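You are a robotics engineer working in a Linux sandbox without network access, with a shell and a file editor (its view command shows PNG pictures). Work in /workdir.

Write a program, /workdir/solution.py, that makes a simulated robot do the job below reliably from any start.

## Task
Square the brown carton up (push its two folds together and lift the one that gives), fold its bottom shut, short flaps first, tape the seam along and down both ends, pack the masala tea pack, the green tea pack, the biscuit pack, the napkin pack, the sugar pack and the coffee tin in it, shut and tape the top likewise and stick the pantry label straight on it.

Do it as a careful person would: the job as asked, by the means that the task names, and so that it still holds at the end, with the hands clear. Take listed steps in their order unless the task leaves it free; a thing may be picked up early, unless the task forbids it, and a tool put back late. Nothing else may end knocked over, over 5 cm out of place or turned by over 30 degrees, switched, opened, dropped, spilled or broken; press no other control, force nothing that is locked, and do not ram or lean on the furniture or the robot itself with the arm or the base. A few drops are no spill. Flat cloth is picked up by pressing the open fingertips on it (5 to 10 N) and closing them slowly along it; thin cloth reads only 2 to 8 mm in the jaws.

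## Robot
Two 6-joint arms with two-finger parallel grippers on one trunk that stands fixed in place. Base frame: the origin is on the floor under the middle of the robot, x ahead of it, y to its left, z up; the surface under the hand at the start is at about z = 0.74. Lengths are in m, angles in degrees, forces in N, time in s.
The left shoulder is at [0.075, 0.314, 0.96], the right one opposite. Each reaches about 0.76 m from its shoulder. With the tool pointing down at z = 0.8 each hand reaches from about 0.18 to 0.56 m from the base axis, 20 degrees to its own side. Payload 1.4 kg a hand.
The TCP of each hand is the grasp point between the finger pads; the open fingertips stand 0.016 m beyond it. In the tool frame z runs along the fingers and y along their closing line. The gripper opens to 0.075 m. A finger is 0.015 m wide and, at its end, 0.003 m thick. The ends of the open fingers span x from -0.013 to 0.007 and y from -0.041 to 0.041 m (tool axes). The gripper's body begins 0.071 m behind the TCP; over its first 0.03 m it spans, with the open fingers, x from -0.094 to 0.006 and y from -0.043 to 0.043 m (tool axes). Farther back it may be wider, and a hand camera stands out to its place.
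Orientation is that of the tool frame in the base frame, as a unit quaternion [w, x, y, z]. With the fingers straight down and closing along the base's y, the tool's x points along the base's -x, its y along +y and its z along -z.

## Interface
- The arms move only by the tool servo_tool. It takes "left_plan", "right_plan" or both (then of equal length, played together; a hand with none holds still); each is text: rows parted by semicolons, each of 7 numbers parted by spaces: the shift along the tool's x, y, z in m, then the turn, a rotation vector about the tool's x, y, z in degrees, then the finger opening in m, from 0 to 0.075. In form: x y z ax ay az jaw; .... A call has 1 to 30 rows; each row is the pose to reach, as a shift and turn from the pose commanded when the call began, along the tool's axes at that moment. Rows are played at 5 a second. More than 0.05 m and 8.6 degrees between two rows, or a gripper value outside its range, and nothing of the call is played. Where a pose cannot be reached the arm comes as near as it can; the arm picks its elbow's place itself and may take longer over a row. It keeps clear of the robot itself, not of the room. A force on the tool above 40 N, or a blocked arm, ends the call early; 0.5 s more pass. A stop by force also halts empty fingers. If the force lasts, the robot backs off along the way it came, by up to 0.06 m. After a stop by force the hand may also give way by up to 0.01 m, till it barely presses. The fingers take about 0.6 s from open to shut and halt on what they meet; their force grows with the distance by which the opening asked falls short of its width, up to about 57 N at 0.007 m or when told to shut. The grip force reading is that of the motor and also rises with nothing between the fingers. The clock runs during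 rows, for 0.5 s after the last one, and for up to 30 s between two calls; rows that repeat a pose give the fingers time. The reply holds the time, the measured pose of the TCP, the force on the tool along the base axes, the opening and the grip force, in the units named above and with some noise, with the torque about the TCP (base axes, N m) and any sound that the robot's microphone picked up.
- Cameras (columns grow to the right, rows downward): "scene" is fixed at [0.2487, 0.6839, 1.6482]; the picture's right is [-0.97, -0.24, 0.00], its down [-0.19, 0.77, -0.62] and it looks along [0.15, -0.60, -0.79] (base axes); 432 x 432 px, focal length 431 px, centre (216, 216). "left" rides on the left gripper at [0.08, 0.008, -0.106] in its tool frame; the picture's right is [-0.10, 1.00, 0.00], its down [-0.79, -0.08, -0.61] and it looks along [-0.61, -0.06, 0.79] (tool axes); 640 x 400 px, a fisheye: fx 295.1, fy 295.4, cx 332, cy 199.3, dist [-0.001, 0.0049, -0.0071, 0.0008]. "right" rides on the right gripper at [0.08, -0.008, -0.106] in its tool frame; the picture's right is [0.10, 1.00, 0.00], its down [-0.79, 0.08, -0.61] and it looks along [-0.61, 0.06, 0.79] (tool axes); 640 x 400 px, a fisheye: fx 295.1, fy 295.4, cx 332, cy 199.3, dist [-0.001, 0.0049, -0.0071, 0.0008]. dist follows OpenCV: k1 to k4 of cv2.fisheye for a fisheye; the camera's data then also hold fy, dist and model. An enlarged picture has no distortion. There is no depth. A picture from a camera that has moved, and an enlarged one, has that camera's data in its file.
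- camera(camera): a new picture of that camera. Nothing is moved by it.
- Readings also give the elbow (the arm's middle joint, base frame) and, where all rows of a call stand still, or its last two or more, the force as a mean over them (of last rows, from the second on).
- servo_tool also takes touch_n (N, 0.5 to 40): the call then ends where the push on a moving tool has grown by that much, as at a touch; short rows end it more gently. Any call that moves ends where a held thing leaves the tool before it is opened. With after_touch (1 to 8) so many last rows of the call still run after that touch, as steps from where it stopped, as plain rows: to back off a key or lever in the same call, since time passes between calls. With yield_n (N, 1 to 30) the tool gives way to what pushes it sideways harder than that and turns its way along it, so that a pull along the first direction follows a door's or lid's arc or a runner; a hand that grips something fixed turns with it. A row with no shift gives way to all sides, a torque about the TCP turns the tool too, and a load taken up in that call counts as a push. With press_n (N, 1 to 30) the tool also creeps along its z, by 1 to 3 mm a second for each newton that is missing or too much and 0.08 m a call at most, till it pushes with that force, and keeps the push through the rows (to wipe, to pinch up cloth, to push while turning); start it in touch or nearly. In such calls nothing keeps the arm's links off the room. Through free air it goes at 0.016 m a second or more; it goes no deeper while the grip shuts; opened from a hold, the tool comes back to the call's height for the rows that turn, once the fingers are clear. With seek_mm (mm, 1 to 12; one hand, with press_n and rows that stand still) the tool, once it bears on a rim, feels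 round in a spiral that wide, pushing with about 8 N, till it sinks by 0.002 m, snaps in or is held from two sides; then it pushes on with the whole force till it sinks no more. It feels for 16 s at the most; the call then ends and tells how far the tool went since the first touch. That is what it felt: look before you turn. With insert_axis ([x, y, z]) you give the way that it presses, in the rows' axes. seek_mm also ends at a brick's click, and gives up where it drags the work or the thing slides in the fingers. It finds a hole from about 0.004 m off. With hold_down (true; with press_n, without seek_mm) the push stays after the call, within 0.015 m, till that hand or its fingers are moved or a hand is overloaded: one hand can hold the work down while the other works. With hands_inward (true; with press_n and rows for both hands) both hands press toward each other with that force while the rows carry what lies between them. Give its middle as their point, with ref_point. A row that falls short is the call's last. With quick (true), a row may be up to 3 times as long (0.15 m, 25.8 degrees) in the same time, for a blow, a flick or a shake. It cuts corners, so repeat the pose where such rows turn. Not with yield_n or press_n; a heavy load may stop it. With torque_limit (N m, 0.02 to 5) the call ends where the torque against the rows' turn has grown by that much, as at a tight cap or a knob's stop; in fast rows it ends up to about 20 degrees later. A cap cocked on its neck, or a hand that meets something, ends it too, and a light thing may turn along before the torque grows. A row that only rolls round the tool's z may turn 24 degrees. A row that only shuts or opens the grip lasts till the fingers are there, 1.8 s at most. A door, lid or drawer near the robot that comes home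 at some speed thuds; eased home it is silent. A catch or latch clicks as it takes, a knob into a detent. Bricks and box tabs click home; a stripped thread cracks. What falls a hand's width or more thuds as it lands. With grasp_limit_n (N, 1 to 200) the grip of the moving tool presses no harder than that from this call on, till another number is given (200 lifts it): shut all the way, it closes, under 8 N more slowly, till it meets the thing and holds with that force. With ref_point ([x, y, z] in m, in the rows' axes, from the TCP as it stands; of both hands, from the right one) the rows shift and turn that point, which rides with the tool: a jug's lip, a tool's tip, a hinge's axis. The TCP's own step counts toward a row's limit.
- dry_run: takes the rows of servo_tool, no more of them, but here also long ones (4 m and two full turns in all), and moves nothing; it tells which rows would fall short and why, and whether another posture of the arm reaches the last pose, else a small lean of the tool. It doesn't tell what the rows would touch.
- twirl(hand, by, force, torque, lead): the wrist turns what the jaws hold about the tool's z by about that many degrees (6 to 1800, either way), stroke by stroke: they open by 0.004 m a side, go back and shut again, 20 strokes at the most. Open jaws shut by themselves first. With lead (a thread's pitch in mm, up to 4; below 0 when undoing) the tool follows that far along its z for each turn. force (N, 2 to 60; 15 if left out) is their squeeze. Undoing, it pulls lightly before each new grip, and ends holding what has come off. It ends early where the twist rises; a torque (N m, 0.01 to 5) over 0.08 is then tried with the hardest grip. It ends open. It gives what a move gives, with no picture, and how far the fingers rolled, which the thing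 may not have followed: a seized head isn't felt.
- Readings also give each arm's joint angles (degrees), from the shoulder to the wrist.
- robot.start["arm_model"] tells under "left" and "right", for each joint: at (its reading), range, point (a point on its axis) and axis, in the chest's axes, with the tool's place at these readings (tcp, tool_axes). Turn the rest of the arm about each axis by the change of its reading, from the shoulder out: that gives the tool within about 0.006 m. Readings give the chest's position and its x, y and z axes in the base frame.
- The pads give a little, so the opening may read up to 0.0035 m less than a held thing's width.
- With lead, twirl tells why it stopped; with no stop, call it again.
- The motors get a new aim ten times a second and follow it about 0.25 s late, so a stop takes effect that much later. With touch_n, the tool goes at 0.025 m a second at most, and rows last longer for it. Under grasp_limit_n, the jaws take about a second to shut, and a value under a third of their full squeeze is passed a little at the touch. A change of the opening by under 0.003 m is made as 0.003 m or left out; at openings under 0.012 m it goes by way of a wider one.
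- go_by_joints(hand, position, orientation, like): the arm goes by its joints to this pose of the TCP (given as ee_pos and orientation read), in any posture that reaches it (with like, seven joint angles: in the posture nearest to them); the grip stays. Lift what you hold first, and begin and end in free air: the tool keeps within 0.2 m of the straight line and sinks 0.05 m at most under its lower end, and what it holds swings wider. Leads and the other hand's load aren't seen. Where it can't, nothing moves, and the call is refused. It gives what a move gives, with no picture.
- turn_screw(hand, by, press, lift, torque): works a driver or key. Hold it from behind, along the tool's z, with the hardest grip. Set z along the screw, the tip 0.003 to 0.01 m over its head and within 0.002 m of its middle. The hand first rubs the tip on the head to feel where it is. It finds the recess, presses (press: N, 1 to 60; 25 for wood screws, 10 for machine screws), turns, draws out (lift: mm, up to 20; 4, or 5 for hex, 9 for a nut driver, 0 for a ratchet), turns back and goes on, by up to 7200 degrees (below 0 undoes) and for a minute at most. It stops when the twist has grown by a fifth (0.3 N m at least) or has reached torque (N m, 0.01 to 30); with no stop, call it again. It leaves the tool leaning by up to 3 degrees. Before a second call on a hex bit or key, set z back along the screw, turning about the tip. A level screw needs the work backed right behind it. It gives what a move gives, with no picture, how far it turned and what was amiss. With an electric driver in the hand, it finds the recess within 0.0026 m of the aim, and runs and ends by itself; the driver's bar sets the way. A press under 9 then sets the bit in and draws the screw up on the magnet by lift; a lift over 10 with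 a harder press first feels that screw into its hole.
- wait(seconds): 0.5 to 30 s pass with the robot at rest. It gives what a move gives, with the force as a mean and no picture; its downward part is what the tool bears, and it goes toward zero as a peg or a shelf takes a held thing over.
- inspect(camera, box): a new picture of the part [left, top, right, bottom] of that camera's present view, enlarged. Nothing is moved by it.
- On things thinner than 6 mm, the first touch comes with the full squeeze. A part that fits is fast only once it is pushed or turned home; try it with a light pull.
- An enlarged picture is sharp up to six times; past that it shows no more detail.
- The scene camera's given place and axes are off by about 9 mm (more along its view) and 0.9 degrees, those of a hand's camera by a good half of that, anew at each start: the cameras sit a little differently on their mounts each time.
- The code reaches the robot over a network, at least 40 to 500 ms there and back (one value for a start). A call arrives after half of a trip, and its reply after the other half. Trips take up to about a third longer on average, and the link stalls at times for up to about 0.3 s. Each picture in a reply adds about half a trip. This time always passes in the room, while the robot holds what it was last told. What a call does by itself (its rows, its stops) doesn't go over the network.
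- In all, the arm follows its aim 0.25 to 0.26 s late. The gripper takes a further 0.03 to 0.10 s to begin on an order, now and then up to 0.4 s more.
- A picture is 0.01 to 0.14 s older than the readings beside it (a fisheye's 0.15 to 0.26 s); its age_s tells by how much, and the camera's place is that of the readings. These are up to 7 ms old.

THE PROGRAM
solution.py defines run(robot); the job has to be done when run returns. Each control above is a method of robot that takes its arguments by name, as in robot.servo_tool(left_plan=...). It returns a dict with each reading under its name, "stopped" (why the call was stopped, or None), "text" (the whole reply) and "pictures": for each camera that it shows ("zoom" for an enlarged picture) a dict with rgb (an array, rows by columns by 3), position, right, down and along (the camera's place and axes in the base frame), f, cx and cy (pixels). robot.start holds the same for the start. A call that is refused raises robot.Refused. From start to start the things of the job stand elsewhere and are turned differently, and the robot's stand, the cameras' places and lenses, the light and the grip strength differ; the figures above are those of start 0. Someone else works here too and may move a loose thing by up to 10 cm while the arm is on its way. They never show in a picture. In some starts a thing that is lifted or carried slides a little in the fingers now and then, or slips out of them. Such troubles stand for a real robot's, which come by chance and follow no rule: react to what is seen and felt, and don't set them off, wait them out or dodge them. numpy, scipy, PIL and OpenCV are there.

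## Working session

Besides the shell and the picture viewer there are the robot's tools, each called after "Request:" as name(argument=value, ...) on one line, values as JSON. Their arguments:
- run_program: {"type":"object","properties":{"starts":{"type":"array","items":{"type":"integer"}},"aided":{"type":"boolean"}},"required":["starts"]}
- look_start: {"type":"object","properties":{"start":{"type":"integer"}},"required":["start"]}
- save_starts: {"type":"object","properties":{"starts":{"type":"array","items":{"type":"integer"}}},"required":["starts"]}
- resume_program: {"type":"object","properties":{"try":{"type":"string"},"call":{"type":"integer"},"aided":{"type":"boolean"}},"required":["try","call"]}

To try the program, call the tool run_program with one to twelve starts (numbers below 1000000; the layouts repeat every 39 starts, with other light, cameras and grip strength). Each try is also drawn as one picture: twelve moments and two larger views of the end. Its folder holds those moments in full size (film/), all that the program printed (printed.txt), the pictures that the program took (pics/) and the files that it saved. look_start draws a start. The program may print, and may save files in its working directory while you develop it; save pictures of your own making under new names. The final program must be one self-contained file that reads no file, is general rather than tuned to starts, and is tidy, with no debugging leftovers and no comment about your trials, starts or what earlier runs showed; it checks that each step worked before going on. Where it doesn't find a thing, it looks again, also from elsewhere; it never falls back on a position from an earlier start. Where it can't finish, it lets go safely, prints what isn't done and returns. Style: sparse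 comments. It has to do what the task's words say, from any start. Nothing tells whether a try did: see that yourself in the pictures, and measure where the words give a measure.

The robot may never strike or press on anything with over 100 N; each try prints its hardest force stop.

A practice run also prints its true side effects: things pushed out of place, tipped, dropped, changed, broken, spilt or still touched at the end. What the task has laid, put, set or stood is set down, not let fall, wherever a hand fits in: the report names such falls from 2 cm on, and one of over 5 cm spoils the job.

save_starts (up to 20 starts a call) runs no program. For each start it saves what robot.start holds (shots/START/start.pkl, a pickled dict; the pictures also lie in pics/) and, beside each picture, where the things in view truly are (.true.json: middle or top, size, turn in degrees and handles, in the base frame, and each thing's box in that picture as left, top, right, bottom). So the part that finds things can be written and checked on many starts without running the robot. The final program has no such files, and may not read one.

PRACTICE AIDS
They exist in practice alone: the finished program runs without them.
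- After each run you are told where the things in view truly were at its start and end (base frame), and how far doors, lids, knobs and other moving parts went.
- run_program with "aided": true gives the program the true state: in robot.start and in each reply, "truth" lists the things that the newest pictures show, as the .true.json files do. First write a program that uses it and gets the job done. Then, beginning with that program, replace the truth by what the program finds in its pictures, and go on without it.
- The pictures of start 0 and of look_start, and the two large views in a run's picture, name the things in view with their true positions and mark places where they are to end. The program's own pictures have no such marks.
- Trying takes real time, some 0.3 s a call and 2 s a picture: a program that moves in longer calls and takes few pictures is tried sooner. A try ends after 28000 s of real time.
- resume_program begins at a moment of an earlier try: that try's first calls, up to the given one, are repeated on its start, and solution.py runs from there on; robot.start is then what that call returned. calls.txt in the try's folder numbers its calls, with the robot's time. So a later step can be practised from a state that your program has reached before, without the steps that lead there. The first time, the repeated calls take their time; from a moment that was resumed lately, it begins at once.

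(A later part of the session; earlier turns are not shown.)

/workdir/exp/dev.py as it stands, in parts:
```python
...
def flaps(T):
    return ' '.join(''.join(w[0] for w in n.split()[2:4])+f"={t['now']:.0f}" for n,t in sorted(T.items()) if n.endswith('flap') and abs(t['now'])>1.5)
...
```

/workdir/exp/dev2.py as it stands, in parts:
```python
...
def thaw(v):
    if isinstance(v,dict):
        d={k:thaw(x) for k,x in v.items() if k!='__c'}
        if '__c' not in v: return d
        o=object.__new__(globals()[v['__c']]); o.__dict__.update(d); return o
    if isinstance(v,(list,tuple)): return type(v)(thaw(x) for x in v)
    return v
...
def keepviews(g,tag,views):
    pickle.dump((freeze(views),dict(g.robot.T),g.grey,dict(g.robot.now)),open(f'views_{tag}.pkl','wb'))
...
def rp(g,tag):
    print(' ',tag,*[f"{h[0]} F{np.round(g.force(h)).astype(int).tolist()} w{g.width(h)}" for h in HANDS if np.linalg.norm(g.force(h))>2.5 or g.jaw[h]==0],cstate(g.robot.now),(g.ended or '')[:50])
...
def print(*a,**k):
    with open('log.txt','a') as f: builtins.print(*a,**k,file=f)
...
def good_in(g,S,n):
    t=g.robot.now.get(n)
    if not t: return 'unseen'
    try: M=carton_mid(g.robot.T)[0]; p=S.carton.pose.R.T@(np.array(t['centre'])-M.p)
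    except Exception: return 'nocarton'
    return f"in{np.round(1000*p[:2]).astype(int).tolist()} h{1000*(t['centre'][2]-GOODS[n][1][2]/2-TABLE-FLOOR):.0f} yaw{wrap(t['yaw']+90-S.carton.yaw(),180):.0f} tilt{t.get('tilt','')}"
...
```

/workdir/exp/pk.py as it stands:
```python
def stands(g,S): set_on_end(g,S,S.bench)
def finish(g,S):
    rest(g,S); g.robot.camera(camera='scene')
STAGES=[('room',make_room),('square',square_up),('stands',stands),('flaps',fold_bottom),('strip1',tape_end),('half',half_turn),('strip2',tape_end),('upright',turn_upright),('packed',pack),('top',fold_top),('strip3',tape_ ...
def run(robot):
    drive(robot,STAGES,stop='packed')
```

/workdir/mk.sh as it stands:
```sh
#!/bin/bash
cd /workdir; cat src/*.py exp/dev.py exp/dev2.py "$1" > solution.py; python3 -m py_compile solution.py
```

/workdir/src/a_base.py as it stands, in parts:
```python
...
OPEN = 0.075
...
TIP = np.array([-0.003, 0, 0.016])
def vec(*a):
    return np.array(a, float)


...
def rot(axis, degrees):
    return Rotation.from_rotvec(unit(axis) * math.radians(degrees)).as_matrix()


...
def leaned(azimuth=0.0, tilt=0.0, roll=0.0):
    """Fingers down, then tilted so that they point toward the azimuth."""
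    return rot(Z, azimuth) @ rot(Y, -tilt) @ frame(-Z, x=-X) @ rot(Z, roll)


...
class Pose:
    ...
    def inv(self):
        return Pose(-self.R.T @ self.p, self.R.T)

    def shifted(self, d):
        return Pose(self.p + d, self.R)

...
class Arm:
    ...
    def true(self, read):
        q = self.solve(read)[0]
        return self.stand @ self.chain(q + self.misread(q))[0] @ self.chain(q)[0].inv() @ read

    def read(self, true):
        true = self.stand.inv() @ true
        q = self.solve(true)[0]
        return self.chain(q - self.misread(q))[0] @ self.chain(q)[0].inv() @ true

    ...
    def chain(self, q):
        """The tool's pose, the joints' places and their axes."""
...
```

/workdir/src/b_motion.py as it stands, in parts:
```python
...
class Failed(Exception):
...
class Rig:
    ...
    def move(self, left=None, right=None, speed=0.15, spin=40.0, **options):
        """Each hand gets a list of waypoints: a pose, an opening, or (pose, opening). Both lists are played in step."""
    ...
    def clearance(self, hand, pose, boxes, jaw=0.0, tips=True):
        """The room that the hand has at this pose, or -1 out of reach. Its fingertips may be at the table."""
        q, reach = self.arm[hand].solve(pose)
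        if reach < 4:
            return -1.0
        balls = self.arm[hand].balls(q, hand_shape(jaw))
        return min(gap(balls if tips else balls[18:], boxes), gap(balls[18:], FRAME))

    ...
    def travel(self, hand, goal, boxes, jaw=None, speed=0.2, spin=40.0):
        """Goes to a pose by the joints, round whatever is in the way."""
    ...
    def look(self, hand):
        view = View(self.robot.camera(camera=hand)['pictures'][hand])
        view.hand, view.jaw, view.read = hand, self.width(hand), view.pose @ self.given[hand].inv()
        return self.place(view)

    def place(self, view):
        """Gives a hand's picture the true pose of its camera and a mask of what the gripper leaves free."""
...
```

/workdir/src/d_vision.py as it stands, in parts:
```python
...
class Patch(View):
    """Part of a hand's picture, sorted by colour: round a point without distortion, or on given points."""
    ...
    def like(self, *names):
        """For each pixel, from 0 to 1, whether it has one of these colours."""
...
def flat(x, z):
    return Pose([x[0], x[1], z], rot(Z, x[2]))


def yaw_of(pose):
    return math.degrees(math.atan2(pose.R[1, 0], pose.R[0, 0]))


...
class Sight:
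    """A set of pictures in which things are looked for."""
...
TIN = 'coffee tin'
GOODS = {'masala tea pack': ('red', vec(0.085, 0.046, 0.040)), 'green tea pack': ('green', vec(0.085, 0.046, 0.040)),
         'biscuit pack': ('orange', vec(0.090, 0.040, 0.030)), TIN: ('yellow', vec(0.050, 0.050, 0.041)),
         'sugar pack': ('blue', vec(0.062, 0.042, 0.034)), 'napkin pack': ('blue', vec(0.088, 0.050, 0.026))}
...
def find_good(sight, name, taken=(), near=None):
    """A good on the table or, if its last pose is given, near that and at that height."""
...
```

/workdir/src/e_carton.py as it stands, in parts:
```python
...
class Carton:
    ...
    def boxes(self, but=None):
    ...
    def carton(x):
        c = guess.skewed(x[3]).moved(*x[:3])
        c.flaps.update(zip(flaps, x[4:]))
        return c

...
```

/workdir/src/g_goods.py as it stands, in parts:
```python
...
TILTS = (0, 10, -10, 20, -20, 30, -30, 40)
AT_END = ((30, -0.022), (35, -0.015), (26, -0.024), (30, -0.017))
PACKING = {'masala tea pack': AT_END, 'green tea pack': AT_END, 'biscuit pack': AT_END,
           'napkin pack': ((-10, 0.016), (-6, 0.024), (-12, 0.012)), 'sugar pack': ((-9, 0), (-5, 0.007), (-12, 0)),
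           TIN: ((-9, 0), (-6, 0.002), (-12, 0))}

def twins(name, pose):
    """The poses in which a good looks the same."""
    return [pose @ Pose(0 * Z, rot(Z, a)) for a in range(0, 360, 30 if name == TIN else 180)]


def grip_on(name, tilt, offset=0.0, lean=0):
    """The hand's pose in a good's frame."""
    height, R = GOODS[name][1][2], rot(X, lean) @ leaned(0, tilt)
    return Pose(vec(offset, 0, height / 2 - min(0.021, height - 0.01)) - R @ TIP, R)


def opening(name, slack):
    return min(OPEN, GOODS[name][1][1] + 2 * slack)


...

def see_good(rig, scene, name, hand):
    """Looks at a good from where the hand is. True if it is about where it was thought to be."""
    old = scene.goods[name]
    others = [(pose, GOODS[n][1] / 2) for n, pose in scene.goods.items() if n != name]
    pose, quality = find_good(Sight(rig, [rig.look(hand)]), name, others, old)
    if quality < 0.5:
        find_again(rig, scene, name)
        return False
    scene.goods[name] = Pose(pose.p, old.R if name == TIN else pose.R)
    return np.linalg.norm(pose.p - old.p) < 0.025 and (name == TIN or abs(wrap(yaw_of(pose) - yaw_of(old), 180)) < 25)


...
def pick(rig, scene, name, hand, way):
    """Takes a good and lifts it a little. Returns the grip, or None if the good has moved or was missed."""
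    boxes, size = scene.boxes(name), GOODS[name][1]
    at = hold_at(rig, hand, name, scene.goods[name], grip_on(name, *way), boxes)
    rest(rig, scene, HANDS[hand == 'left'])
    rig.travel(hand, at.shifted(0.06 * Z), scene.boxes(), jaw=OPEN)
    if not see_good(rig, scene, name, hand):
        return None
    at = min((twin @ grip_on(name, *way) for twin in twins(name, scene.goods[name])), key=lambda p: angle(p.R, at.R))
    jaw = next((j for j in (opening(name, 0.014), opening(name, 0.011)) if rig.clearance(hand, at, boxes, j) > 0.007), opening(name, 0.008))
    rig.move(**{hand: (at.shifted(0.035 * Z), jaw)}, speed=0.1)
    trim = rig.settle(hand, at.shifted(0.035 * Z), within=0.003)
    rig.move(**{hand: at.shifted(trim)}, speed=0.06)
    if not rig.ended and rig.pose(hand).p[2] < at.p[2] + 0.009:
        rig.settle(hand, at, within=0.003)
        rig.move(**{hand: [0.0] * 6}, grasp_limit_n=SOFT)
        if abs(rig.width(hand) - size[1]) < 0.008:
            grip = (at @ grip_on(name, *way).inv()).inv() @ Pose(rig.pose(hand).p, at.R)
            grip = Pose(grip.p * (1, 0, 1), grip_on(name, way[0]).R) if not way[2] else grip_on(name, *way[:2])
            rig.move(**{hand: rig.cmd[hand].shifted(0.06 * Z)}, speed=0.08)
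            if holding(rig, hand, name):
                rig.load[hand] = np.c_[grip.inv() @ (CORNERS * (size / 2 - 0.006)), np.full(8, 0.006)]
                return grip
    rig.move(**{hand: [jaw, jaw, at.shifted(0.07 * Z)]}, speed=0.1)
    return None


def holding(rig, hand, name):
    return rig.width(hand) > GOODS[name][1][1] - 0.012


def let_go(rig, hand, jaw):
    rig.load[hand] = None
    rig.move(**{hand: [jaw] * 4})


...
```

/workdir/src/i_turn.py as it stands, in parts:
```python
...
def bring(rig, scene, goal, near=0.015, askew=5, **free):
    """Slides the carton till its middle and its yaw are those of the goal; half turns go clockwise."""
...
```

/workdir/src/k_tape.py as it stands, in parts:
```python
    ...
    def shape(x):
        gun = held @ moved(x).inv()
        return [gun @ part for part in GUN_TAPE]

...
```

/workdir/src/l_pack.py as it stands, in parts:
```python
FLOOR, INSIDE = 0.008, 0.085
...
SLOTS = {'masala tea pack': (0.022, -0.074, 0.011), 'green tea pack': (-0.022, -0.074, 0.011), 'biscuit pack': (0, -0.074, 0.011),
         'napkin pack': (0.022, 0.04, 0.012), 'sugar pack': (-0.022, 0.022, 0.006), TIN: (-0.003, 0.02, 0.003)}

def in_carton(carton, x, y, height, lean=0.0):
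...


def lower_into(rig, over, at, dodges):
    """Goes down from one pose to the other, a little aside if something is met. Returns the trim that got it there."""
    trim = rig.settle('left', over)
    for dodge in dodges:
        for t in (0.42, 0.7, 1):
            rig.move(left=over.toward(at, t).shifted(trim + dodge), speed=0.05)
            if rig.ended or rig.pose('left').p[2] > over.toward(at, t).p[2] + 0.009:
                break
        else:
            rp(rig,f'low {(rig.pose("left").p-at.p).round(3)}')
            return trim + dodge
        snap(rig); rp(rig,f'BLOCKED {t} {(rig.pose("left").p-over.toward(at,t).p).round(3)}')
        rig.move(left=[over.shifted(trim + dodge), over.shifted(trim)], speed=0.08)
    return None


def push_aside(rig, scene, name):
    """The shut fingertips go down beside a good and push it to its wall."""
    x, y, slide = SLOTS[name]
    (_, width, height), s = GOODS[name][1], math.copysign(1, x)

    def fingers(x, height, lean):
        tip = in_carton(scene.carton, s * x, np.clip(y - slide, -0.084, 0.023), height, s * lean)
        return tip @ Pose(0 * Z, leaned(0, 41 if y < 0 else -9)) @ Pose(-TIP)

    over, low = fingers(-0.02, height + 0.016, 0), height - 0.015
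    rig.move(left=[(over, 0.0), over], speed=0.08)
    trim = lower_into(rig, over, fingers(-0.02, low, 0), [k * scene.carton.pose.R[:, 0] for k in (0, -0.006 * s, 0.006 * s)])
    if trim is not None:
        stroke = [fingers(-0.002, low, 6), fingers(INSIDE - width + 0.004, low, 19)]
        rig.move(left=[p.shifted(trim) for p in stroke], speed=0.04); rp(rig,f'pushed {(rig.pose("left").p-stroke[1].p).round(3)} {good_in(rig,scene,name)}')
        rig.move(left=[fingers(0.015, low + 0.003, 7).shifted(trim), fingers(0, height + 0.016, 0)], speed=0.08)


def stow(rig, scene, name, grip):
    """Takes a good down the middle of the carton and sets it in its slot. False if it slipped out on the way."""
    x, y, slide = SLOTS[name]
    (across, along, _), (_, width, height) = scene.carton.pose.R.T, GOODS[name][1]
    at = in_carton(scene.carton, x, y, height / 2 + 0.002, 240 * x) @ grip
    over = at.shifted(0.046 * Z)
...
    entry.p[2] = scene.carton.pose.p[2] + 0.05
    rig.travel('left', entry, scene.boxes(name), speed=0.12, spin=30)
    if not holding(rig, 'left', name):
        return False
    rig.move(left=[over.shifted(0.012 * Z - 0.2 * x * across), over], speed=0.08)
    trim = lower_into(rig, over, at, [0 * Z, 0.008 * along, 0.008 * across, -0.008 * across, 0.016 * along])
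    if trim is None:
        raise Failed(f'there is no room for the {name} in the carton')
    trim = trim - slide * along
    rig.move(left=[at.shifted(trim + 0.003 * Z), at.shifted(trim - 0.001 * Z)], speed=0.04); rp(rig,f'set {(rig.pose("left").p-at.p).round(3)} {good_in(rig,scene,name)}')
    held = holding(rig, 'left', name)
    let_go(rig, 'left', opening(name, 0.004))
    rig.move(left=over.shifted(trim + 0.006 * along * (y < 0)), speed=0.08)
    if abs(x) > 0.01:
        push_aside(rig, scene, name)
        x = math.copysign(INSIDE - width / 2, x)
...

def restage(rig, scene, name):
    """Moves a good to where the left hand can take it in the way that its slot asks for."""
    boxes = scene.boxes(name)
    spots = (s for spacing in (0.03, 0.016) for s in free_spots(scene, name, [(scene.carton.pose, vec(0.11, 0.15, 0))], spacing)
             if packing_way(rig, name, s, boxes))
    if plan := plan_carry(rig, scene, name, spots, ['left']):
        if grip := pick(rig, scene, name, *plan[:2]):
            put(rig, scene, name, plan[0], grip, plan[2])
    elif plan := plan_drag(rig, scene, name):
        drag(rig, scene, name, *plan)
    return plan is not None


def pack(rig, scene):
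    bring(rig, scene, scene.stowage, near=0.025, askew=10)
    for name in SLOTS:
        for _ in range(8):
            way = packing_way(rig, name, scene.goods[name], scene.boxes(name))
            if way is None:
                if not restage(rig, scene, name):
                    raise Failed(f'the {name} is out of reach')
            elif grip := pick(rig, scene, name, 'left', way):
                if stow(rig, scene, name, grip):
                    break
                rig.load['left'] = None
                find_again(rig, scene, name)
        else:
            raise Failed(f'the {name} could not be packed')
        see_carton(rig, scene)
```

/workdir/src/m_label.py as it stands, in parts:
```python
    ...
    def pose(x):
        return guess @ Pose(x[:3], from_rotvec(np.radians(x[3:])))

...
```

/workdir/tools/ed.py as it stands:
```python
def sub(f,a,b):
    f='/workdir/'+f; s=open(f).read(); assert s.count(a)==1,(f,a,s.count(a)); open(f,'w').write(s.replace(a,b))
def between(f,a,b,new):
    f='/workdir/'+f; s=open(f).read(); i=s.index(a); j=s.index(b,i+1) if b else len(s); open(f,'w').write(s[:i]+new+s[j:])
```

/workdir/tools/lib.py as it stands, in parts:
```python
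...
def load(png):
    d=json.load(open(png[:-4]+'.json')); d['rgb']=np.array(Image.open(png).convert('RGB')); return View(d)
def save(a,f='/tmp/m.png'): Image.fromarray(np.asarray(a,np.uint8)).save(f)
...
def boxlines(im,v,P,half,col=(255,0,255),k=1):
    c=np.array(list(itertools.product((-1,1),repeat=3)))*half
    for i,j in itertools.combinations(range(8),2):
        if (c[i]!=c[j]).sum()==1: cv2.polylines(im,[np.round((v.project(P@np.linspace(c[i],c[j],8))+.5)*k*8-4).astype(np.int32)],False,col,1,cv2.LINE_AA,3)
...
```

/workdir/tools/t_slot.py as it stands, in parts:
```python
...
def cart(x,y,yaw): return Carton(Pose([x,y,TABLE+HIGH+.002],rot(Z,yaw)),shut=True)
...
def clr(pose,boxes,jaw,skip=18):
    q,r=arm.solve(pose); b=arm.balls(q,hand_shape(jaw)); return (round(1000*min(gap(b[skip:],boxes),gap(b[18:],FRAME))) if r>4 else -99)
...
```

View /tmp/m.png

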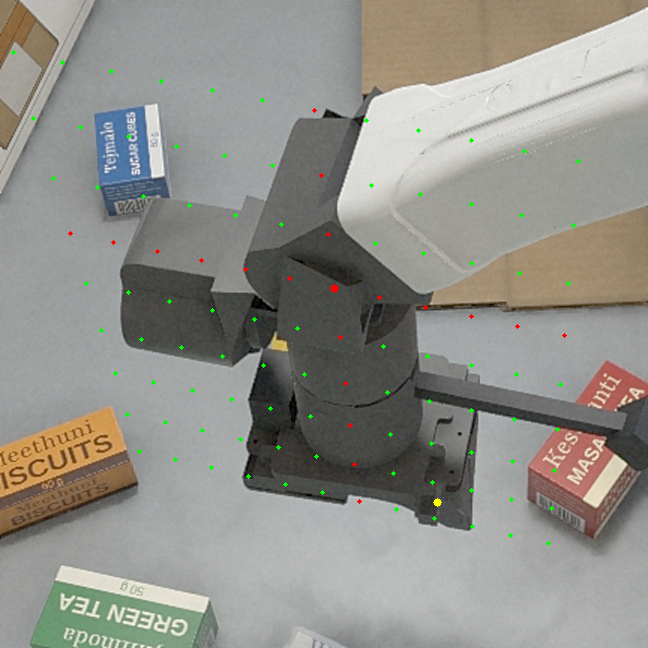

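```bash
cd /workdir; python3 - <<'E'
exec(open('tools/ed.py').read())
between('src/a_base.py','        pose, points, _ = self.chain(q)\n        links','    def braced','''        pose, points, axes = self.chain(q)
        links = np.vstack([np.linspace(points[2], points[3], 6), np.linspace(points[3], points[4], 3)[1:]])
        motor = np.r_[points[4] + 0.064 * self.side * axes[4], 0.036]
        return np.vstack([np.c_[pose @ shape[:, :3], shape[:, 3]], np.c_[links, np.full(len(links), 0.042)], motor])

''')
E
cat > tools/t_slot3.py <<'E'
exec(open('tools/t_slot.py').read().split('def table')[0])
def tip(c,x,y,h,tilt,lean): return in_carton(c,x,y,h,lean)@Pose(0*Z,leaned(0,tilt))@Pose(-TIP)
def best(c,x,ys,h,tilts,leans,jaw):
    B=c.boxes(); return max((min(clr(tip(c,x,y,h+u,t,l),B,jaw,0) for u in (0,.015,.03)),round(1000*y),t,l) for y in ys for t in tilts for l in leans)
c=cart(.345,-.01,0); print('blocked',clr(tip(c,.024,.012,.03,-8,0),c.boxes(),0.,0))
for cx,cy,yaw in ((.35,0,0),(.35,0,-10),(.35,0,-20),(.35,0,10),(.35,0,25),(.35,.05,0),(.33,-.04,0)):
    c=cart(cx,cy,yaw); Y2=(.005,.012,.019,.026,.033); T2=(3,0,-3,-6,-9,-12)
    print(cx,cy,yaw,'nap',best(c,.022,Y2,.012,T2,(0,4,8,12),.058),'sug',best(c,-.022,Y2,.015,T2,(-4,0,4),.05),'tin',best(c,-.003,Y2,.022,T2,(-4,0,4,8),.058),
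      'pn',best(c,-.02,Y2,.012,T2,(-4,0,4),0.),best(c,.033,Y2,.012,T2,(8,12,16),0.),'ps',best(c,.02,Y2,.018,T2,(0,4,8,12),0.),best(c,-.04,Y2,.018,T2,(0,-4,-8,-12),0.))
    Y1=(-.045,-.052,-.06); T1=(26,30,34); Y3=(-.07,-.078,-.086); T3=(36,40,44)
    print('      mas',best(c,.022,Y1,.021,T1,(0,5,10),.054),'gre',best(c,-.022,Y1,.021,T1,(0,-5,-10),.054),'bis',best(c,0,Y1,.012,T1,(0,),.05),'pm',best(c,-.02,Y3,.025,T3,(0,),0.),best(c,.036,Y3,.025,T3,(19,),0.),'pg',best(c,.02,Y3,.025,T3,(0,),0.),best(c,-.036,Y3,.025,T3,(-19,),0.))
E
python3 tools/t_slot3.py
```

```text
blocked -9
0.35 0 0 nap (8, 5, 0, 12) sug (6, 5, 0, 4) tin (10, 5, 0, 8) pn (5, 5, 0, 4) (9, 5, 0, 12) ps (10, 5, 0, 12) (6, 5, 0, -8)
      mas (16, -52, 26, 10) gre (16, -52, 26, -5) bis (16, -52, 26, 0) pm (15, -70, 44, 0) (17, -70, 36, 19) pg (15, -70, 36, 0) (-2, -86, 44, -19)
0.35 0 -10 nap (10, 12, -3, 12) sug (10, 5, 0, 0) tin (10, 12, -3, 8) pn (10, 5, 0, 0) (10, 12, -3, 16) ps (10, 12, -3, 12) (8, 5, 0, -8)
      mas (16, -52, 26, 10) gre (16, -52, 26, -5) bis (12, -52, 26, 0) pm (15, -70, 44, 0) (17, -70, 36, 19) pg (8, -70, 36, 0) (-13, -86, 36, -19)
0.35 0 -20 nap (13, 5, -3, 12) sug (11, 26, -9, 0) tin (15, 5, -3, 8) pn (11, 26, -9, 0) (13, 5, -3, 16) ps (15, 5, -3, 12) (8, 5, 0, -8)
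      mas (16, -52, 26, 10) gre (12, -52, 26, 0) bis (5, -60, 26, 0) pm (15, -70, 44, 0) (17, -70, 36, 19) pg (1, -78, 36, 0) (-24, -86, 36, -19)
0.35 0 10 nap (3, 19, -3, 12) sug (3, 19, -3, 4) tin (6, 5, 0, 8) pn (3, 19, -3, 0) (3, 19, -3, 16) ps (5, 5, 0, 12) (3, 19, -3, -8)
      mas (16, -52, 26, 10) gre (16, -52, 26, -5) bis (16, -52, 26, 0) pm (15, -70, 44, 0) (18, -70, 40, 19) pg (15, -70, 44, 0) (11, -86, 44, -19)
0.35 0 25 nap (3, 12, 0, 0) sug (3, 5, 3, 4) tin (3, 12, 0, 8) pn (3, 5, 3, 4) (3, 5, 3, 16) ps (3, 12, 0, 12) (3, 5, 3, -8)
      mas (16, -52, 26, 10) gre (16, -52, 26, -5) bis (16, -52, 26, 0) pm (15, -70, 44, 0) (22, -78, 44, 19) pg (15, -70, 44, 0) (23, -78, 44, -19)
0.35 0.05 0 nap (10, 5, 0, 12) sug (10, 5, 0, 0) tin (10, 12, -3, 8) pn (9, 5, 0, 0) (10, 5, 0, 16) ps (10, 12, -3, 8) (8, 5, 0, -8)
      mas (16, -52, 26, 10) gre (16, -52, 26, -5) bis (16, -52, 26, 0) pm (15, -70, 44, 0) (17, -70, 36, 19) pg (11, -70, 36, 0) (-8, -86, 40, -19)
0.33 -0.04 0 nap (5, 5, 0, 8) sug (4, 5, 0, 4) tin (9, 5, 0, 8) pn (3, 26, -6, -4) (6, 5, 0, 8) ps (8, 5, 0, 8) (3, 26, -6, -8)
      mas (16, -52, 26, 10) gre (16, -52, 26, -5) bis (16, -52, 26, 0) pm (15, -70, 44, 0) (17, -70, 40, 19) pg (15, -70, 44, 0) (5, -78, 44, -19)
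```

```bash
cd /workdir; python3 - <<'E'
exec(open('tools/ed.py').read())
between('src/l_pack.py',"         'napkin pack'",'def lower_into','''         'napkin pack': (0.022, 0.036, 0), 'sugar pack': (-0.022, 0.019, 0), TIN: (-0.003, 0.015, 0)}


def in_carton(carton, x, y, height, upright=False):
    """A frame over the carton's floor, leaning so that the wrist of a hand on it stays clear of the flaps."""
    lean = 0 if upright else 260 * (x + 0.018 * (y > 0))
    return carton.pose @ Pose(vec(x, y, FLOOR + height - carton.depth), rot(Z, -90) @ rot(X, lean))


''')
between('src/l_pack.py',"def push_aside",'def restage','''def push_aside(rig, scene, name):
    """The shut fingertips go down beside a good and push it to its wall."""
    x, y, _ = SLOTS[name]
    (_, width, height), s = GOODS[name][1], math.copysign(1, x)
    y, R = (-0.08, leaned(9 * s, 40)) if y < 0 else (0.01, leaned(0, -2))

    def fingers(x, above):
        return in_carton(scene.carton, s * x, y, height + above) @ Pose(0 * Z, R) @ Pose(-TIP)

    over = fingers(-0.02, 0.016)
    rig.move(left=[(over, 0.0), over], speed=0.08)
    trim = lower_into(rig, over, fingers(-0.02, -0.015), [k * scene.carton.pose.R[:, 0] for k in (0, -0.006 * s, 0.006 * s)])
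    if trim is not None:
        rig.move(left=fingers(INSIDE - width + 0.003, -0.015).shifted(trim), speed=0.04); rp(rig,f'pushed {(rig.pose("left").p-fingers(INSIDE - width + 0.003, -0.015).p).round(3)} {good_in(rig,scene,name)}')
        rig.move(left=[fingers(0.015, -0.012).shifted(trim), fingers(0, 0.016)], speed=0.08)


def stow(rig, scene, name, grip):
    """Takes a good down the middle of the carton and sets it in its slot. False if it slipped out on the way."""
    x, y, slide = SLOTS[name]
    (across, along, _), (_, width, height) = scene.carton.pose.R.T, GOODS[name][1]
    slot = in_carton(scene.carton, x, y, height / 2 + 0.002)
    at = slot.shifted(abs(slot.R[2, 1]) * width / 2 * Z) @ grip
    over = at.shifted(0.046 * Z)
    entry = in_carton(scene.carton, 0, y + 0.004 * (y < 0), height / 2) @ grip
    entry.p[2] = scene.carton.pose.p[2] + 0.05
    rig.travel('left', entry, scene.boxes(name), speed=0.12, spin=30)
    if not holding(rig, 'left', name):
        return False
    rig.move(left=[over.shifted(0.012 * Z - 0.2 * x * across), over], speed=0.08)
    trim = lower_into(rig, over, at, [0 * Z, 0.008 * along, 0.008 * across, -0.008 * across, 0.016 * along])
    if trim is None:
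        raise Failed(f'there is no room for the {name} in the carton')
    trim = trim - slide * along
    rig.move(left=[at.shifted(trim + 0.002 * Z), at.shifted(trim - 0.002 * Z)], speed=0.04); rp(rig,f'set {(rig.pose("left").p-at.p).round(3)} {good_in(rig,scene,name)}')
    held = holding(rig, 'left', name)
    let_go(rig, 'left', opening(name, 0.004))
    rig.move(left=over.shifted(trim + slide / 2 * along), speed=0.08)
    if abs(x) > 0.01:
        push_aside(rig, scene, name)
        x = math.copysign(INSIDE - width / 2, x)
    rig.move(left=[entry, OPEN], speed=0.08)
    scene.goods[name] = in_carton(scene.carton, x, y - slide, height / 2, upright=True)
    keepviews(rig,'in_'+name[:3],([rig.look('left')],scene))
    return held


''')
between('src/g_goods.py',"           'napkin pack': ((-10",'def twins','''           'napkin pack': ((-2, 0.026), (1, 0.03), (-6, 0.017)), 'sugar pack': ((-2, 0.009), (1, 0.015), (-6, 0)),
           TIN: ((-4, 0), (-1, 0.005), (-7, -0.004))}


''')
sub('src/g_goods.py',"AT_END = ((30, -0.022), (35, -0.015), (26, -0.024), (30, -0.017))","AT_END = ((28, -0.021), (34, -0.015), (25, -0.024))")
E
cat > tools/t_slot2.py <<'E'
exec(open('tools/t_slot.py').read().split('def table')[0])
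CS=[cart(.33,0,0),cart(.37,0,0),cart(.35,.02,-6),cart(.35,-.02,6)]
for name in SLOTS:
    x,y,slide=SLOTS[name]; _,w,h=GOODS[name][1]; s=math.copysign(1,x)
    for way in PACKING[name]:
        print(name[:3],way,[[min(clr((in_carton(c,x,yy,h/2+u)@grip_on(name,*way)),c.boxes(),opening(name,.004),0) for u in (0.003,.03,.05)) for yy in (y,y-slide)] for c in CS])
    if abs(x)>.01:
        yy, R = (-0.08, leaned(9 * s, 40)) if y < 0 else (0.01, leaned(0, -2))
        f=lambda c,x,a: in_carton(c,s*x,yy,h+a)@Pose(0*Z,R)@Pose(-TIP)
        print('   push',[[clr(p,c.boxes(),0.,0) for p in (f(c,-.02,.016),f(c,-.02,-.015),f(c,INSIDE-w-.003,-.015))] for c in CS])
E
python3 tools/t_slot2.py; ./mk.sh exp/pk.py
```

```text
mas (28, -0.021) [[14, 7], [14, 7], [14, 7], [14, 7]]
mas (34, -0.015) [[13, 13], [13, 13], [13, 13], [13, 13]]
mas (25, -0.024) [[16, 5], [16, 5], [16, 5], [16, 5]]
   push [[14, 14, 14], [14, 14, 14], [14, 14, 14], [14, 14, 14]]
gre (28, -0.021) [[14, 7], [14, 7], [14, 7], [14, 7]]
gre (34, -0.015) [[13, 13], [13, 13], [13, 13], [13, 13]]
gre (25, -0.024) [[16, 5], [16, 5], [16, 5], [16, 5]]
   push [[14, 14, 14], [14, 12, 11], [14, 6, 3], [14, 14, 14]]
bis (28, -0.021) [[14, 7], [14, 7], [14, 7], [14, 7]]
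bis (34, -0.015) [[13, 13], [13, 13], [13, 13], [13, 13]]
bis (25, -0.024) [[16, 5], [16, 5], [14, 5], [16, 5]]
nap (-2, 0.026) [[4, 4], [7, 7], [10, 10], [1, 1]]
nap (1, 0.03) [[6, 6], [6, 6], [6, 6], [6, 6]]
nap (-6, 0.017) [[-2, -2], [1, 1], [6, 6], [-5, -5]]
   push [[10, 1, 4], [10, 4, 7], [10, 8, 10], [10, -2, 0]]
sug (-2, 0.009) [[3, 3], [6, 6], [10, 10], [0, 0]]
sug (1, 0.015) [[8, 8], [8, 8], [8, 8], [5, 5]]
sug (-6, 0) [[-3, -3], [0, 0], [4, 4], [-6, -6]]
   push [[10, 7, 2], [10, 10, 4], [10, 10, 4], [10, 4, 0]]
cof (-4, 0) [[5, 5], [7, 7], [9, 9], [2, 2]]
cof (-1, 0.005) [[7, 7], [7, 7], [7, 7], [7, 7]]
cof (-7, -0.004) [[-3, -3], [0, 0], [4, 4], [-6, -6]]
```

```bash
cd /workdir; sed -n 1,200p src/d_vision.py
```

```text
# Colours are (log red/green, log blue/green) against the table's grey: two ends of a range and its width.
TINTS = {'grey': ((0.03, -0.04), (-0.04, 0.06), 0.07), 'card': ((0.2, -0.27), (0.32, -0.47), 0.08),
         'red': ((0.35, -0.14), (1.3, -0.12), 0.17), 'green': ((-0.2, -0.25), (-0.7, -0.55), 0.11),
         'orange': ((0.42, -0.58), (0.58, -1.2), 0.09), 'yellow': ((0.18, -0.62), (0.26, -1.4), 0.08),
         'blue': ((-0.16, 0.22), (-0.6, 0.55), 0.1)}
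CORNERS = np.array(list(itertools.product((-1, 1), repeat=3)), float)
TABLETOP = np.stack(np.meshgrid(np.arange(0.14, 0.92, 0.005), np.arange(-0.76, 0.56, 0.005), [0.0], indexing='ij'), -1)[:, :, 0]


def table_colour(views):
    """The median colour of the bare table in these pictures."""
    points = TABLETOP[24:100:2, 50:230:2] + TABLE * Z
    colours = np.vstack([v.sample(points)[v.sample(points, v.free.astype(np.uint8)) > 0] for v in views]).astype(float)
    return np.median(colours[np.ptp(colours, axis=1) < 0.3 * colours.max(1)], axis=0)


class Patch(View):
    """Part of a hand's picture, sorted by colour: round a point without distortion, or on given points."""

    def __init__(self, view, grey, centre=None, radius=None, size=128, points=None):
        if points is None:
            d = centre - view.pose.p
            R, spread = frame(d, x=view.pose.R[:, 0]), min(radius / math.sqrt(max(d @ d - radius ** 2, 1e-6)), 2.0)
            super().__init__(dict(rgb=view.rgb, position=view.pose.p, along=R[:, 2], right=R[:, 0], f=size / 2 / spread, cx=size / 2, cy=size / 2))
            points = view.pose.p + self.rays(np.stack(np.indices((size, size))[::-1], -1))
        self.rgb = view.sample(points, cv2.GaussianBlur(view.rgb, (0, 0), 0.6))
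        self.free = view.sample(points, view.free.astype(np.float32)) > 0.99
        logs = np.log((self.rgb + 6.0) / (grey + 6.0))
        self.tint = logs[..., ::2] - logs[..., 1:2]
        self.light = logs[..., 1]
        self.dark = np.clip((-0.75 - logs.max(2)) / 0.2 + 0.5, 0, 1)
        plain = self.free & (self.like('grey') > 0.5) & (self.dark < 0.5)
        self.light = self.light - (np.clip(np.median(self.light[plain]), -0.3, 0.2) if plain.sum() > 200 else 0)
        self.white = np.clip((self.light - 0.13) / 0.14, 0, 1) * (np.linalg.norm(self.tint, axis=2) < 0.3)
        self.cream = self.white * np.clip((self.tint[..., 0] - self.tint[..., 1] - 0.035) / 0.03, 0, 1) * np.clip((0.42 - self.light) / 0.1, 0, 1)
        self.table = self.like('grey') * (1 - self.white) * np.clip((self.light + 0.6) / 0.3, 0, 1)

    def like(self, *names):
        """For each pixel, from 0 to 1, whether it has one of these colours."""
        total = 0
        for name in names:
            a, b, width = map(np.array, TINTS[name])
            t = np.clip((self.tint - a) @ (b - a) / ((b - a) @ (b - a)), 0, 1)
            total = np.maximum(total, np.clip(1.5 - np.linalg.norm(self.tint - a - t[..., None] * (b - a), axis=2) / width, 0, 1))
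        return total

    def cover(self, parts):
        mask = np.zeros(self.free.shape, np.uint8)
        for part in parts:
            cv2.fillConvexPoly(mask, cv2.convexHull(np.clip(self.project(part) * 16, -1e5, 1e5).astype(np.int32)), 1, shift=4)
        return mask


def climb(score, x, step, finest=0.05):
    """Pattern search for the highest score."""
    x, step, best, size = np.array(x, float), np.array(step, float), score(x), 1.0
    random = np.random.default_rng(0)
    while size > finest:
        before = best
        for d in np.vstack([np.eye(len(x)), random.normal(size=(len(x), len(x))) * 0.6]) * step * size:
            for sign in (1, -1):
                moved = False
                while (s := score(x + sign * d)) > best:
                    x, best, moved = x + sign * d, s, True
                if moved:
                    break
        size *= 0.5 if best <= before + 1e-4 * abs(before) else 0.9
    return x, best


class Fit:
    """Moves a shape of convex parts till it covers the most evidence (+1 for the thing, -1 against it, 0 unknown)."""

    def __init__(self, patches, evidence, shape, starts, step, prior=None):
        maps = [(evidence(p) * p.free).astype(np.float32) for p in patches]
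        area = sum(p.cover(shape(starts[0])).sum() for p in patches) + 1.0

        def score(x):
            parts = shape(x)
            return sum(np.vdot(p.cover(parts), m) for p, m in zip(patches, maps)) / area - (prior(x) if prior else 0)

        starts = sorted(starts, key=score, reverse=True)[:3]
        rough = max((climb(score, x, step, 0.4) for x in starts), key=lambda r: r[1])[0]
        self.x = climb(score, rough, np.array(step) / 2, 0.07)[0]
        inside = [p.cover(shape(self.x)) for p in patches]
        ring = [cv2.dilate(c, np.ones((9, 9), np.uint8)) - cv2.dilate(c, np.ones((3, 3), np.uint8)) for c in inside]
        mean = lambda masks: sum(np.vdot(c, m) for c, m in zip(masks, maps)) / (sum(np.vdot(c, np.abs(m)) for c, m in zip(masks, maps)) + 30)
        self.inside, self.quality = mean(inside), (mean(inside) - mean(ring)) / 2


def flat(x, z):
    return Pose([x[0], x[1], z], rot(Z, x[2]))


def yaw_of(pose):
    return math.degrees(math.atan2(pose.R[1, 0], pose.R[0, 0]))


def box_of(pose, part):
    return pose @ Pose((part.max(0) + part.min(0)) / 2), np.ptp(part, axis=0) / 2


def drum(radius, low, high, centre=(0, 0)):
    return np.array([(centre[0] + radius * cosd(a), centre[1] + radius * sind(a), z) for a in range(0, 360, 20) for z in (low, high)])


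def block(low, high):
    return (vec(*low) + high) / 2 + CORNERS * (vec(*high) - low) / 2


class Sight:
    """A set of pictures in which things are looked for."""

    def __init__(self, rig, views):
        self.views, self.grey = views, rig.grey
        self.levels = {}

    def worth(self, view, points):
        d = view.pose.p - points
        far = np.linalg.norm(d, axis=-1)
        return view.sample(points, view.free.astype(np.float32)) * np.clip(d[..., 2] / far, 0.05, 1) / np.maximum(far, 0.25)

    def patches(self, centre, radius, size=128, most=4):
        points = centre + 0.5 * radius * CORNERS[None] * (1, 1, 0.3)
        worth = [(w > 0).mean() ** 2 * w.mean() for w in (self.worth(v, points) for v in self.views)]
        chosen = [self.views[k] for k in np.argsort(worth)[::-1][:most] if worth[k] >= 0.2 * max(worth)]
        return [Patch(v, self.grey[v.hand], centre, radius, size) for v in chosen]

    def plan(self, z, measure):
        """A map of the table at this height with the mean, over the pictures, of what the measure gives."""
        if z not in self.levels:
            points = TABLETOP + z * Z
            self.levels[z] = [(Patch(v, self.grey[v.hand], points=points), self.worth(v, points) ** 2) for v in self.views]
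        return sum(measure(p) * w for p, w in self.levels[z]) / (sum(w for _, w in self.levels[z]) + 0.3)


def peaks(plan, width, count=3):
    plan = cv2.GaussianBlur(plan, (0, 0), width / 0.005)
    found = []
    for _ in range(count):
        at = TABLETOP.reshape(-1, 3)[plan.argmax()]
        if found and plan.max() < 0.3 * found[0][1]:
            break
        found.append((at[:2], plan.max()))
        plan = plan * (np.linalg.norm(TABLETOP - at, axis=2) > 3 * width)
    return [at for at, _ in found]


def outside(boxes, margin=0.0):
    """The cells of the table's map that lie under none of these boxes."""
    taken = np.zeros(TABLETOP.shape[:2], np.uint8)
    for pose, half in boxes:
        cells = (pose @ (CORNERS * (half + margin)) - TABLETOP[0, 0])[:, 1::-1] / 0.005
        cv2.fillConvexPoly(taken, cv2.convexHull(np.round(cells * 8).astype(np.int32)), 1, shift=3)
    return taken == 0


def search(sight, evidence, shape, places, yaws, z, radius, size=128, step=0.01):
    """The best fit of a shape that rests on the table, from any of these places and turns."""
    fits = [Fit(sight.patches(vec(*at[:2], z), radius, size), evidence, lambda x: [flat(x, z) @ part for part in shape],
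                [vec(*at[:2], yaw) for yaw in yaws], (step, step, 10)) for at in places]
    best = max(fits, key=lambda f: f.quality)
    return flat(best.x, z), best.quality


TIN = 'coffee tin'
GOODS = {'masala tea pack': ('red', vec(0.085, 0.046, 0.040)), 'green tea pack': ('green', vec(0.085, 0.046, 0.040)),
         'biscuit pack': ('orange', vec(0.090, 0.040, 0.030)), TIN: ('yellow', vec(0.050, 0.050, 0.041)),
         'sugar pack': ('blue', vec(0.062, 0.042, 0.034)), 'napkin pack': ('blue', vec(0.088, 0.050, 0.026))}
GUN_HEIGHT, LABEL_HEIGHT = TABLE + 0.029, 0.815
GUN = [drum(0.053, -0.024, 0.024), block((-0.19, -0.039, -0.015), (-0.062, -0.015, 0.015))]
GUN_HEAD = block((0.04, -0.072, -0.027), (0.118, 0, 0.027))
SHEET_TOP = 0.011
SHEET = [block((-0.1355, -0.2965, 0), (0.1355, 0.1265, SHEET_TOP))]
LABEL, FEEDER = block((-0.057, -0.038, 0), (0.057, 0.038, 0)), block((-0.034, -0.059, -0.075), (0.086, 0.059, 0))


def find_good(sight, name, taken=(), near=None):
    """A good on the table or, if its last pose is given, near that and at that height."""
    colour, size = GOODS[name]
    pale = name not in (TIN, 'biscuit pack')
    z = TABLE + size[2] / 2 if near is None else near.p[2]

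    def evidence(p):
        return np.maximum(p.like(colour), pale * (p.white - p.cream)) - p.table - p.cream - p.like('card') * (0.3 if colour == 'red' else 1)

    shape = [drum(size[0] / 2, -size[2] / 2, size[2] / 2) if name == TIN else CORNERS * size / 2]
    if near is not None:
        pose, quality = search(sight, evidence, shape, [near.p], yaw_of(near) + vec(-30, -15, 0, 15, 30), z, 0.08, 128, 0.006)
        if quality > 0.65:
            return pose, quality
    plan = sight.plan(round(z, 2) + 0.01, lambda p: p.like(colour)) * outside(taken, 0.008)
    if name == 'napkin pack':
        plan = sight.plan(round(z, 2) + 0.01, lambda p: p.white - p.cream) * np.minimum(cv2.GaussianBlur(plan, (0, 0), 4), 0.05) * outside(taken, 0.015)
    plan = plan * (1 if near is None else np.linalg.norm(TABLETOP[..., :2] - near.p[:2], axis=2) < 0.15)
    return search(sight, evidence, shape, peaks(plan, 0.015), range(0, 180, 20), z, 0.085, 96, 0.008)
```

```bash
cd /workdir; cat >> tools/lib.py <<'E'
def hand_view(g,png,hand='left',jaw=OPEN):
    v=load(png); v.hand,v.jaw,v.read=hand,jaw,v.pose@g.given[hand].inv(); return g.place(v)
def rig_at(run,tag):
    c,n,(g,S)=thaw(pickle.load(open(f'/workdir/runs/{run}/mark_{tag}.pkl','rb'))); return g,S
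E
grep -n "camera" runs/098_start18/calls.txt | sed -n '60,200p' | awk '$0 ~ /left/' | cut -c1-60 | tail -24 | tr '\n' ';'; python3 - <<'E'
exec(open('/workdir/tools/lib.py').read())
g,S=rig_at('095_start18','upright')
fs=sorted(glob.glob('runs/098_start18/pics/*_left.png'))
goal=flat((.45,.24,90),.755); ims=[]
for f in fs:
    v=hand_view(g,f); P=g.arm['left'].true(v.read)
    if np.linalg.norm(P.p-vec(.45,.25,.82))<.05 and abs(P.R[2,2])<.93:
        pose,q=find_good(Sight(g,[v]),'biscuit pack',(),goal); print(f,P,pose,q,yaw_of(pose))
        im=cv2.resize(v.rgb,None,fx=2,fy=2); boxlines(im,v,pose,GOODS['biscuit pack'][1]/2,k=2); ims.append(im[0:560,300:1000])
        p=Patch(v,g.grey['left'],goal.p,.08,280); e=p.like('orange')-p.table-p.cream-p.like('card'); ims.append(np.pad(np.vstack([p.rgb,np.dstack([(e*p.free+1)*127]*3)]).astype(np.uint8),((0,0),(0,0),(0,0))))
save(np.hstack(ims))
E
```

```text
runs/098_start18/pics/638_left.png [0.4499, 0.2762, 0.8213] x[-0.0, 0.87, -0.49] z[0.0, -0.49, -0.87] [0.4548, 0.2282, 0.755] x[-0.12, 0.99, 0.0] z[0.0, 0.0, 1.0] 0.65228695 97.13451505826625
```

View /tmp/m.png

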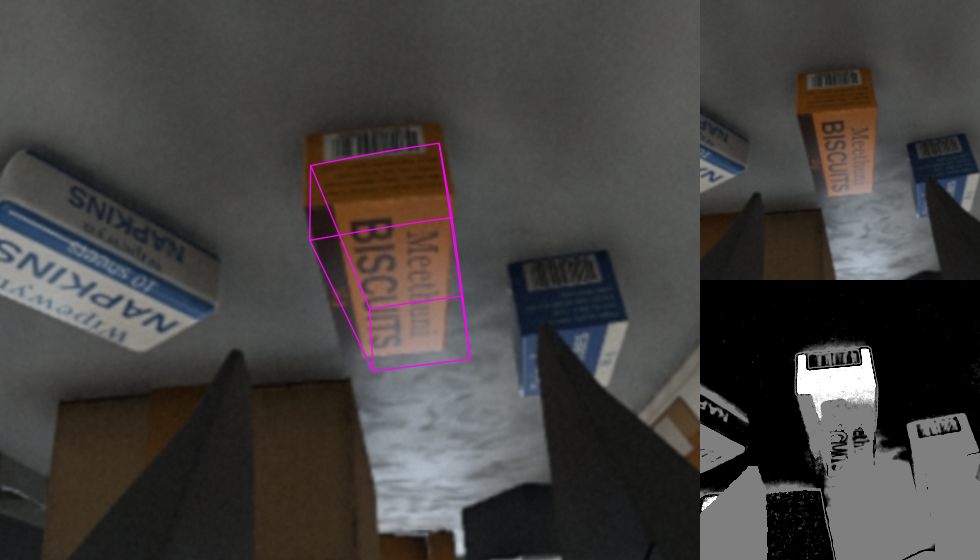

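```bash
cd /workdir; python3 - <<'E'
exec(open('tools/ed.py').read())
sub('src/g_goods.py',"""    rig.travel(hand, at.shifted(0.06 * Z), scene.boxes(), jaw=OPEN)
    if not see_good(rig, scene, name, hand):
        return None
""","""    rig.travel(hand, look_down(rig, hand, at, way[0], boxes), scene.boxes(), jaw=OPEN)
    if not see_good(rig, scene, name, hand):
        return None
""")
sub('src/g_goods.py',"""    rig.move(**{hand: (at.shifted(0.035 * Z), jaw)}, speed=0.1)
""","""    rig.move(**{hand: [at.shifted(0.06 * Z), (at.shifted(0.035 * Z), jaw)]}, speed=0.1)
""")
sub('src/g_goods.py',"def see_good(",'''def look_down(rig, hand, at, tilt, boxes):
    """A pose over this tilted one from which the camera sees a good's top."""
    poses = (Pose(at.p + 0.08 * Z, at.R @ rot(Y, max(tilt - less, 0))) for less in (5, 15, 25))
    return next((p for p in poses if rig.clearance(hand, p, boxes, OPEN) > 0.02), at.shifted(0.06 * Z))


def see_good(''')
between('src/g_goods.py',"           'napkin pack': ((-2",'def twins','''           'napkin pack': ((-1, 0.026), (-4, 0.02)), 'sugar pack': ((-1, 0.011), (-4, 0.005)), TIN: ((-2, 0), (1, 0.004))}


''')
sub('src/g_goods.py',"AT_END = ((28, -0.021), (34, -0.015), (25, -0.024))","AT_END = ((30, -0.021), (35, -0.016), (26, -0.024))")
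sub('src/l_pack.py',"(0.022, 0.036, 0), 'sugar pack': (-0.022, 0.019, 0), TIN: (-0.003, 0.015, 0)}","(0.022, 0.034, 0), 'sugar pack': (-0.022, 0.019, 0), TIN: (-0.003, 0.012, 0)}")
sub('src/l_pack.py',"(0.01, leaned(0, -2))","(0.008, leaned(0, -1))")
sub('src/l_pack.py',"bring(rig, scene, scene.stowage, near=0.025, askew=10)","bring(rig, scene, scene.stowage @ flat((0, 0.005, -3), 0), near=0.02, askew=5)")
E
./mk.sh exp/pk.py; sed -n 1,60p src/h_square.py
```

```text
POKE = vec(-0.003, -OPEN / 2, 0.016)


def poke_at(y, z, tilt=18):
    """The open hand, in the flat carton's frame, with its outer fingertip at this place."""
    R = rot(X, tilt) @ leaned()
    return Pose(vec(0, y, z) - R @ POKE, R)


def plan_stations(scene):
    """Where the flat carton is squared up, where the carton is worked on and where it is packed."""
    solid = scene.boxes('carton', *GOODS)
    edge = np.array([(x, y, 0.01, 0) for x in np.linspace(-0.135, 0.135, 10) for y in np.linspace(-0.297, 0.127, 15)])
    poke = np.c_[poke_at(-0.318, 0) @ hand_shape(OPEN)[:, :3], hand_shape(OPEN)[:, 3]]

    def room(pose, balls):
        return gap(np.c_[pose @ balls[:, :3], balls[:, 3]], solid)

    least = min(room(scene.sheet, edge) - 0.002, 0.008)
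    options = [flat((x, y, yaw), TABLE) for x in np.arange(0.34, 0.43, 0.01) for y in np.arange(-0.06, 0.07, 0.01) for yaw in (0, -8, 8)]
    options.sort(key=lambda p: abs(p.p[0] - max(0.36, scene.low[0] + 0.07)) + 0.5 * p.p[1] + abs(yaw_of(p)) / 300)
    for berth, pose in itertools.product((0.028, 0.018, 0.008), options):
        if room(pose, edge) > 0.012 and room(pose, poke) > berth and all(room(scene.sheet.toward(pose, t), edge) > least for t in (0.1, 0.25, 0.5, 0.75)):
            x = max(0.35, scene.low[0] + 0.1)
            return pose, flat((x, -0.03, 0), TABLE), flat((x - 0.02, 0, 0), TABLE)
    raise Failed('there is no room for the flat carton')


def slide_sheet(rig, scene, goal):
    """Both hands press their fingertips on the flat carton and slide it."""
    for _ in range(4):
        start = see_sheet(rig, scene)
        if np.linalg.norm(start.p - goal.p) < 0.014 and angle(start.R, goal.R) < 4:
            return
        paths = {}
        for hand, y in (('left', 0.07), ('right', -0.2)):
            spot = vec(np.clip(0.38 - (start.p[0] + goal.p[0]) / 2, -0.09, 0.09), y, SHEET_TOP)
            points = [start.toward(goal, t) @ spot for t in np.linspace(0, 1, 6)]
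            R = fingertip_on(rig, hand, points, scene.boxes('carton'))
            if R is None:
                raise Failed('the flat carton is out of reach')
            above = against(points[0] + 0.014 * Z, Z, R)
            rig.travel(hand, above.shifted(0.02 * Z), scene.boxes(), jaw=0.0)
            rig.move(**{hand: above}, speed=0.08)
            rig.touch(hand, -Z, 0.04)
            paths[hand] = [rig.pose(hand).shifted(p - points[0]) for p in points]
        rig.move(**{h: pressed_along(rig, h, paths[h], 5, 1.8) for h in HANDS}, speed=0.06)
        rig.move(**{h: [rig.pose(h), rig.pose(h).shifted(0.05 * Z)] for h in HANDS}, speed=0.08)
        scene.sheet = goal
    raise Failed('the flat carton could not be brought into place')


def lying_on(sheet, skew):
    return Carton(sheet @ Pose(vec(-HIGH / 2, 0, (WIDE + CARD) / 2), LYING)).skewed(skew)


def fold_open(rig, scene, sheet, start, height, hold):
    """One fingertip backs the left fold. The other hand pushes the right fold up and over, till the creases have set."""
```

Request:
resume_program(try="095_start18", call=490, aided=true)

```text
start 18: the program ran to its end; ended at 1354 s after 143 calls; force stops 0; side effects: none; picture: runs/101_start18/film.png
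truly, at the start (base frame, m): brown carton middle [0.341, -0.059, 0.742], turned -81.0 degrees; masala tea pack middle [0.209, 0.14, 0.76], turned 151.0 degrees; brown carton inside top [0.297, -0.065, 0.828], turned -81.0 degrees; green tea pack middle [0.517, 0.365, 0.76], turned 35.0 degrees; biscuit pack middle [0.452, 0.156, 0.755], turned -87.0 degrees; napkin pack middle [0.355, 0.223, 0.753], turned -99.0 degrees; sugar pack middle [0.528, 0.186, 0.757], turned 99.0 degrees; coffee tin middle [0.407, 0.392, 0.76], turned -115.0 degrees; pantry label middle [0.567, -0.218, 0.815], turned -118.0 degrees; brown carton left wall middle [0.335, -0.019, 0.749], turned to 2.0 degrees (shut 90.0, open 0.0); brown carton front bottom flap middle [0.249, -0.073, 0.742], turned to 0.0 degrees (shut 90.0, open 0.0); brown carton left bottom flap middle [0.246, -0.033, 0.749], turned to 0.0 degrees (shut 90.0, open 0.0); brown carton back wall middle [0.367, -0.226, 0.752], turned to 178.0 degrees (shut 90.0, open 0.0); brown carton front top flap middle [0.434, -0.044, 0.742], turned to 0.0 degrees (shut 90.0, open 0.0); brown carton back bottom flap middle [0.274, -0.241, 0.752], turned to 0.0 degrees (shut 90.0, open 0.0); brown carton left top flap middle [0.424, -0.005, 0.749], turned to 0.0 degrees (shut 90.0, open 0.0)
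truly, at the end (base frame, m): brown carton middle [0.255, -0.002, 0.792], turned 89.0 degrees; masala tea pack middle [0.402, -0.087, 0.767], turned -92.0 degrees; biscuit pack middle [0.344, -0.075, 0.762], turned -91.0 degrees; napkin pack middle [0.353, 0.258, 0.753], turned 121.0 degrees; sugar pack middle [0.528, 0.186, 0.757], turned 99.0 degrees; coffee tin middle [0.407, 0.392, 0.76], turned -115.0 degrees; pantry label middle [0.567, -0.218, 0.815], turned -118.0 degrees; red tape gun middle [0.37, -0.45, 0.769], turned 42.0 degrees; brown carton left top flap middle [0.341, -0.13, 0.882], turned to 0.8 degrees (shut 90.0, open 0.0); brown carton right top flap middle [0.343, 0.123, 0.882], turned to 0.0 degrees (shut 90.0, open 0.0); brown carton left wall middle [0.341, -0.131, 0.792], turned to 90.4 degrees (shut 90.0, open 0.0); brown carton right wall middle [0.344, 0.123, 0.792], turned to 90.4 degrees (shut 90.0, open 0.0); fuse carrier middle [0.243, 0.8, 0.765], turned 180.0 degrees; label feeder middle [0.59, -0.23, 0.777], turned -118.0 degrees; parts board middle [0.243, 0.8, 0.757], turned -90.0 degrees; cover plate middle [0.403, 0.795, 0.753], turned -90.0 degrees
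truly, parts that move: brown carton left wall turns from 90 (shut) to 0 (open) degrees: 2 at the start, 2 to 90.4 on the way, 90.4 at the end; brown carton front bottom flap turns from 90 (shut) to 0 (open) degrees: 0 at the start, 0 to 90.2 on the way, 90.2 at the end; brown carton left bottom flap turns from 90 (shut) to 0 (open) degrees: 0 at the start, 0 to 90 on the way, 89.9 at the end; brown carton back wall turns from 90 (shut) to 0 (open) degrees: 178 at the start, 89.6 to 178 on the way, 89.6 at the end; brown carton front top flap turns from 90 (shut) to 0 (open) degrees: 0 at the start, 0 to 1.1 on the way, 1.1 at the end; brown carton back bottom flap turns from 90 (shut) to 0 (open) degrees: 0 at the start, 0 to 90.1 on the way, 90.1 at the end; brown carton left top flap turns from 90 (shut) to 0 (open) degrees: 0 at the start, 0 to 0.8 on the way, 0.8 at the end; brown carton right top flap turns from 90 (shut) to 0 (open) degrees: 0 at the start, 0 to 0 on the way, 0 at the end
FAILED packed Failed('the napkin pack was lost')
```

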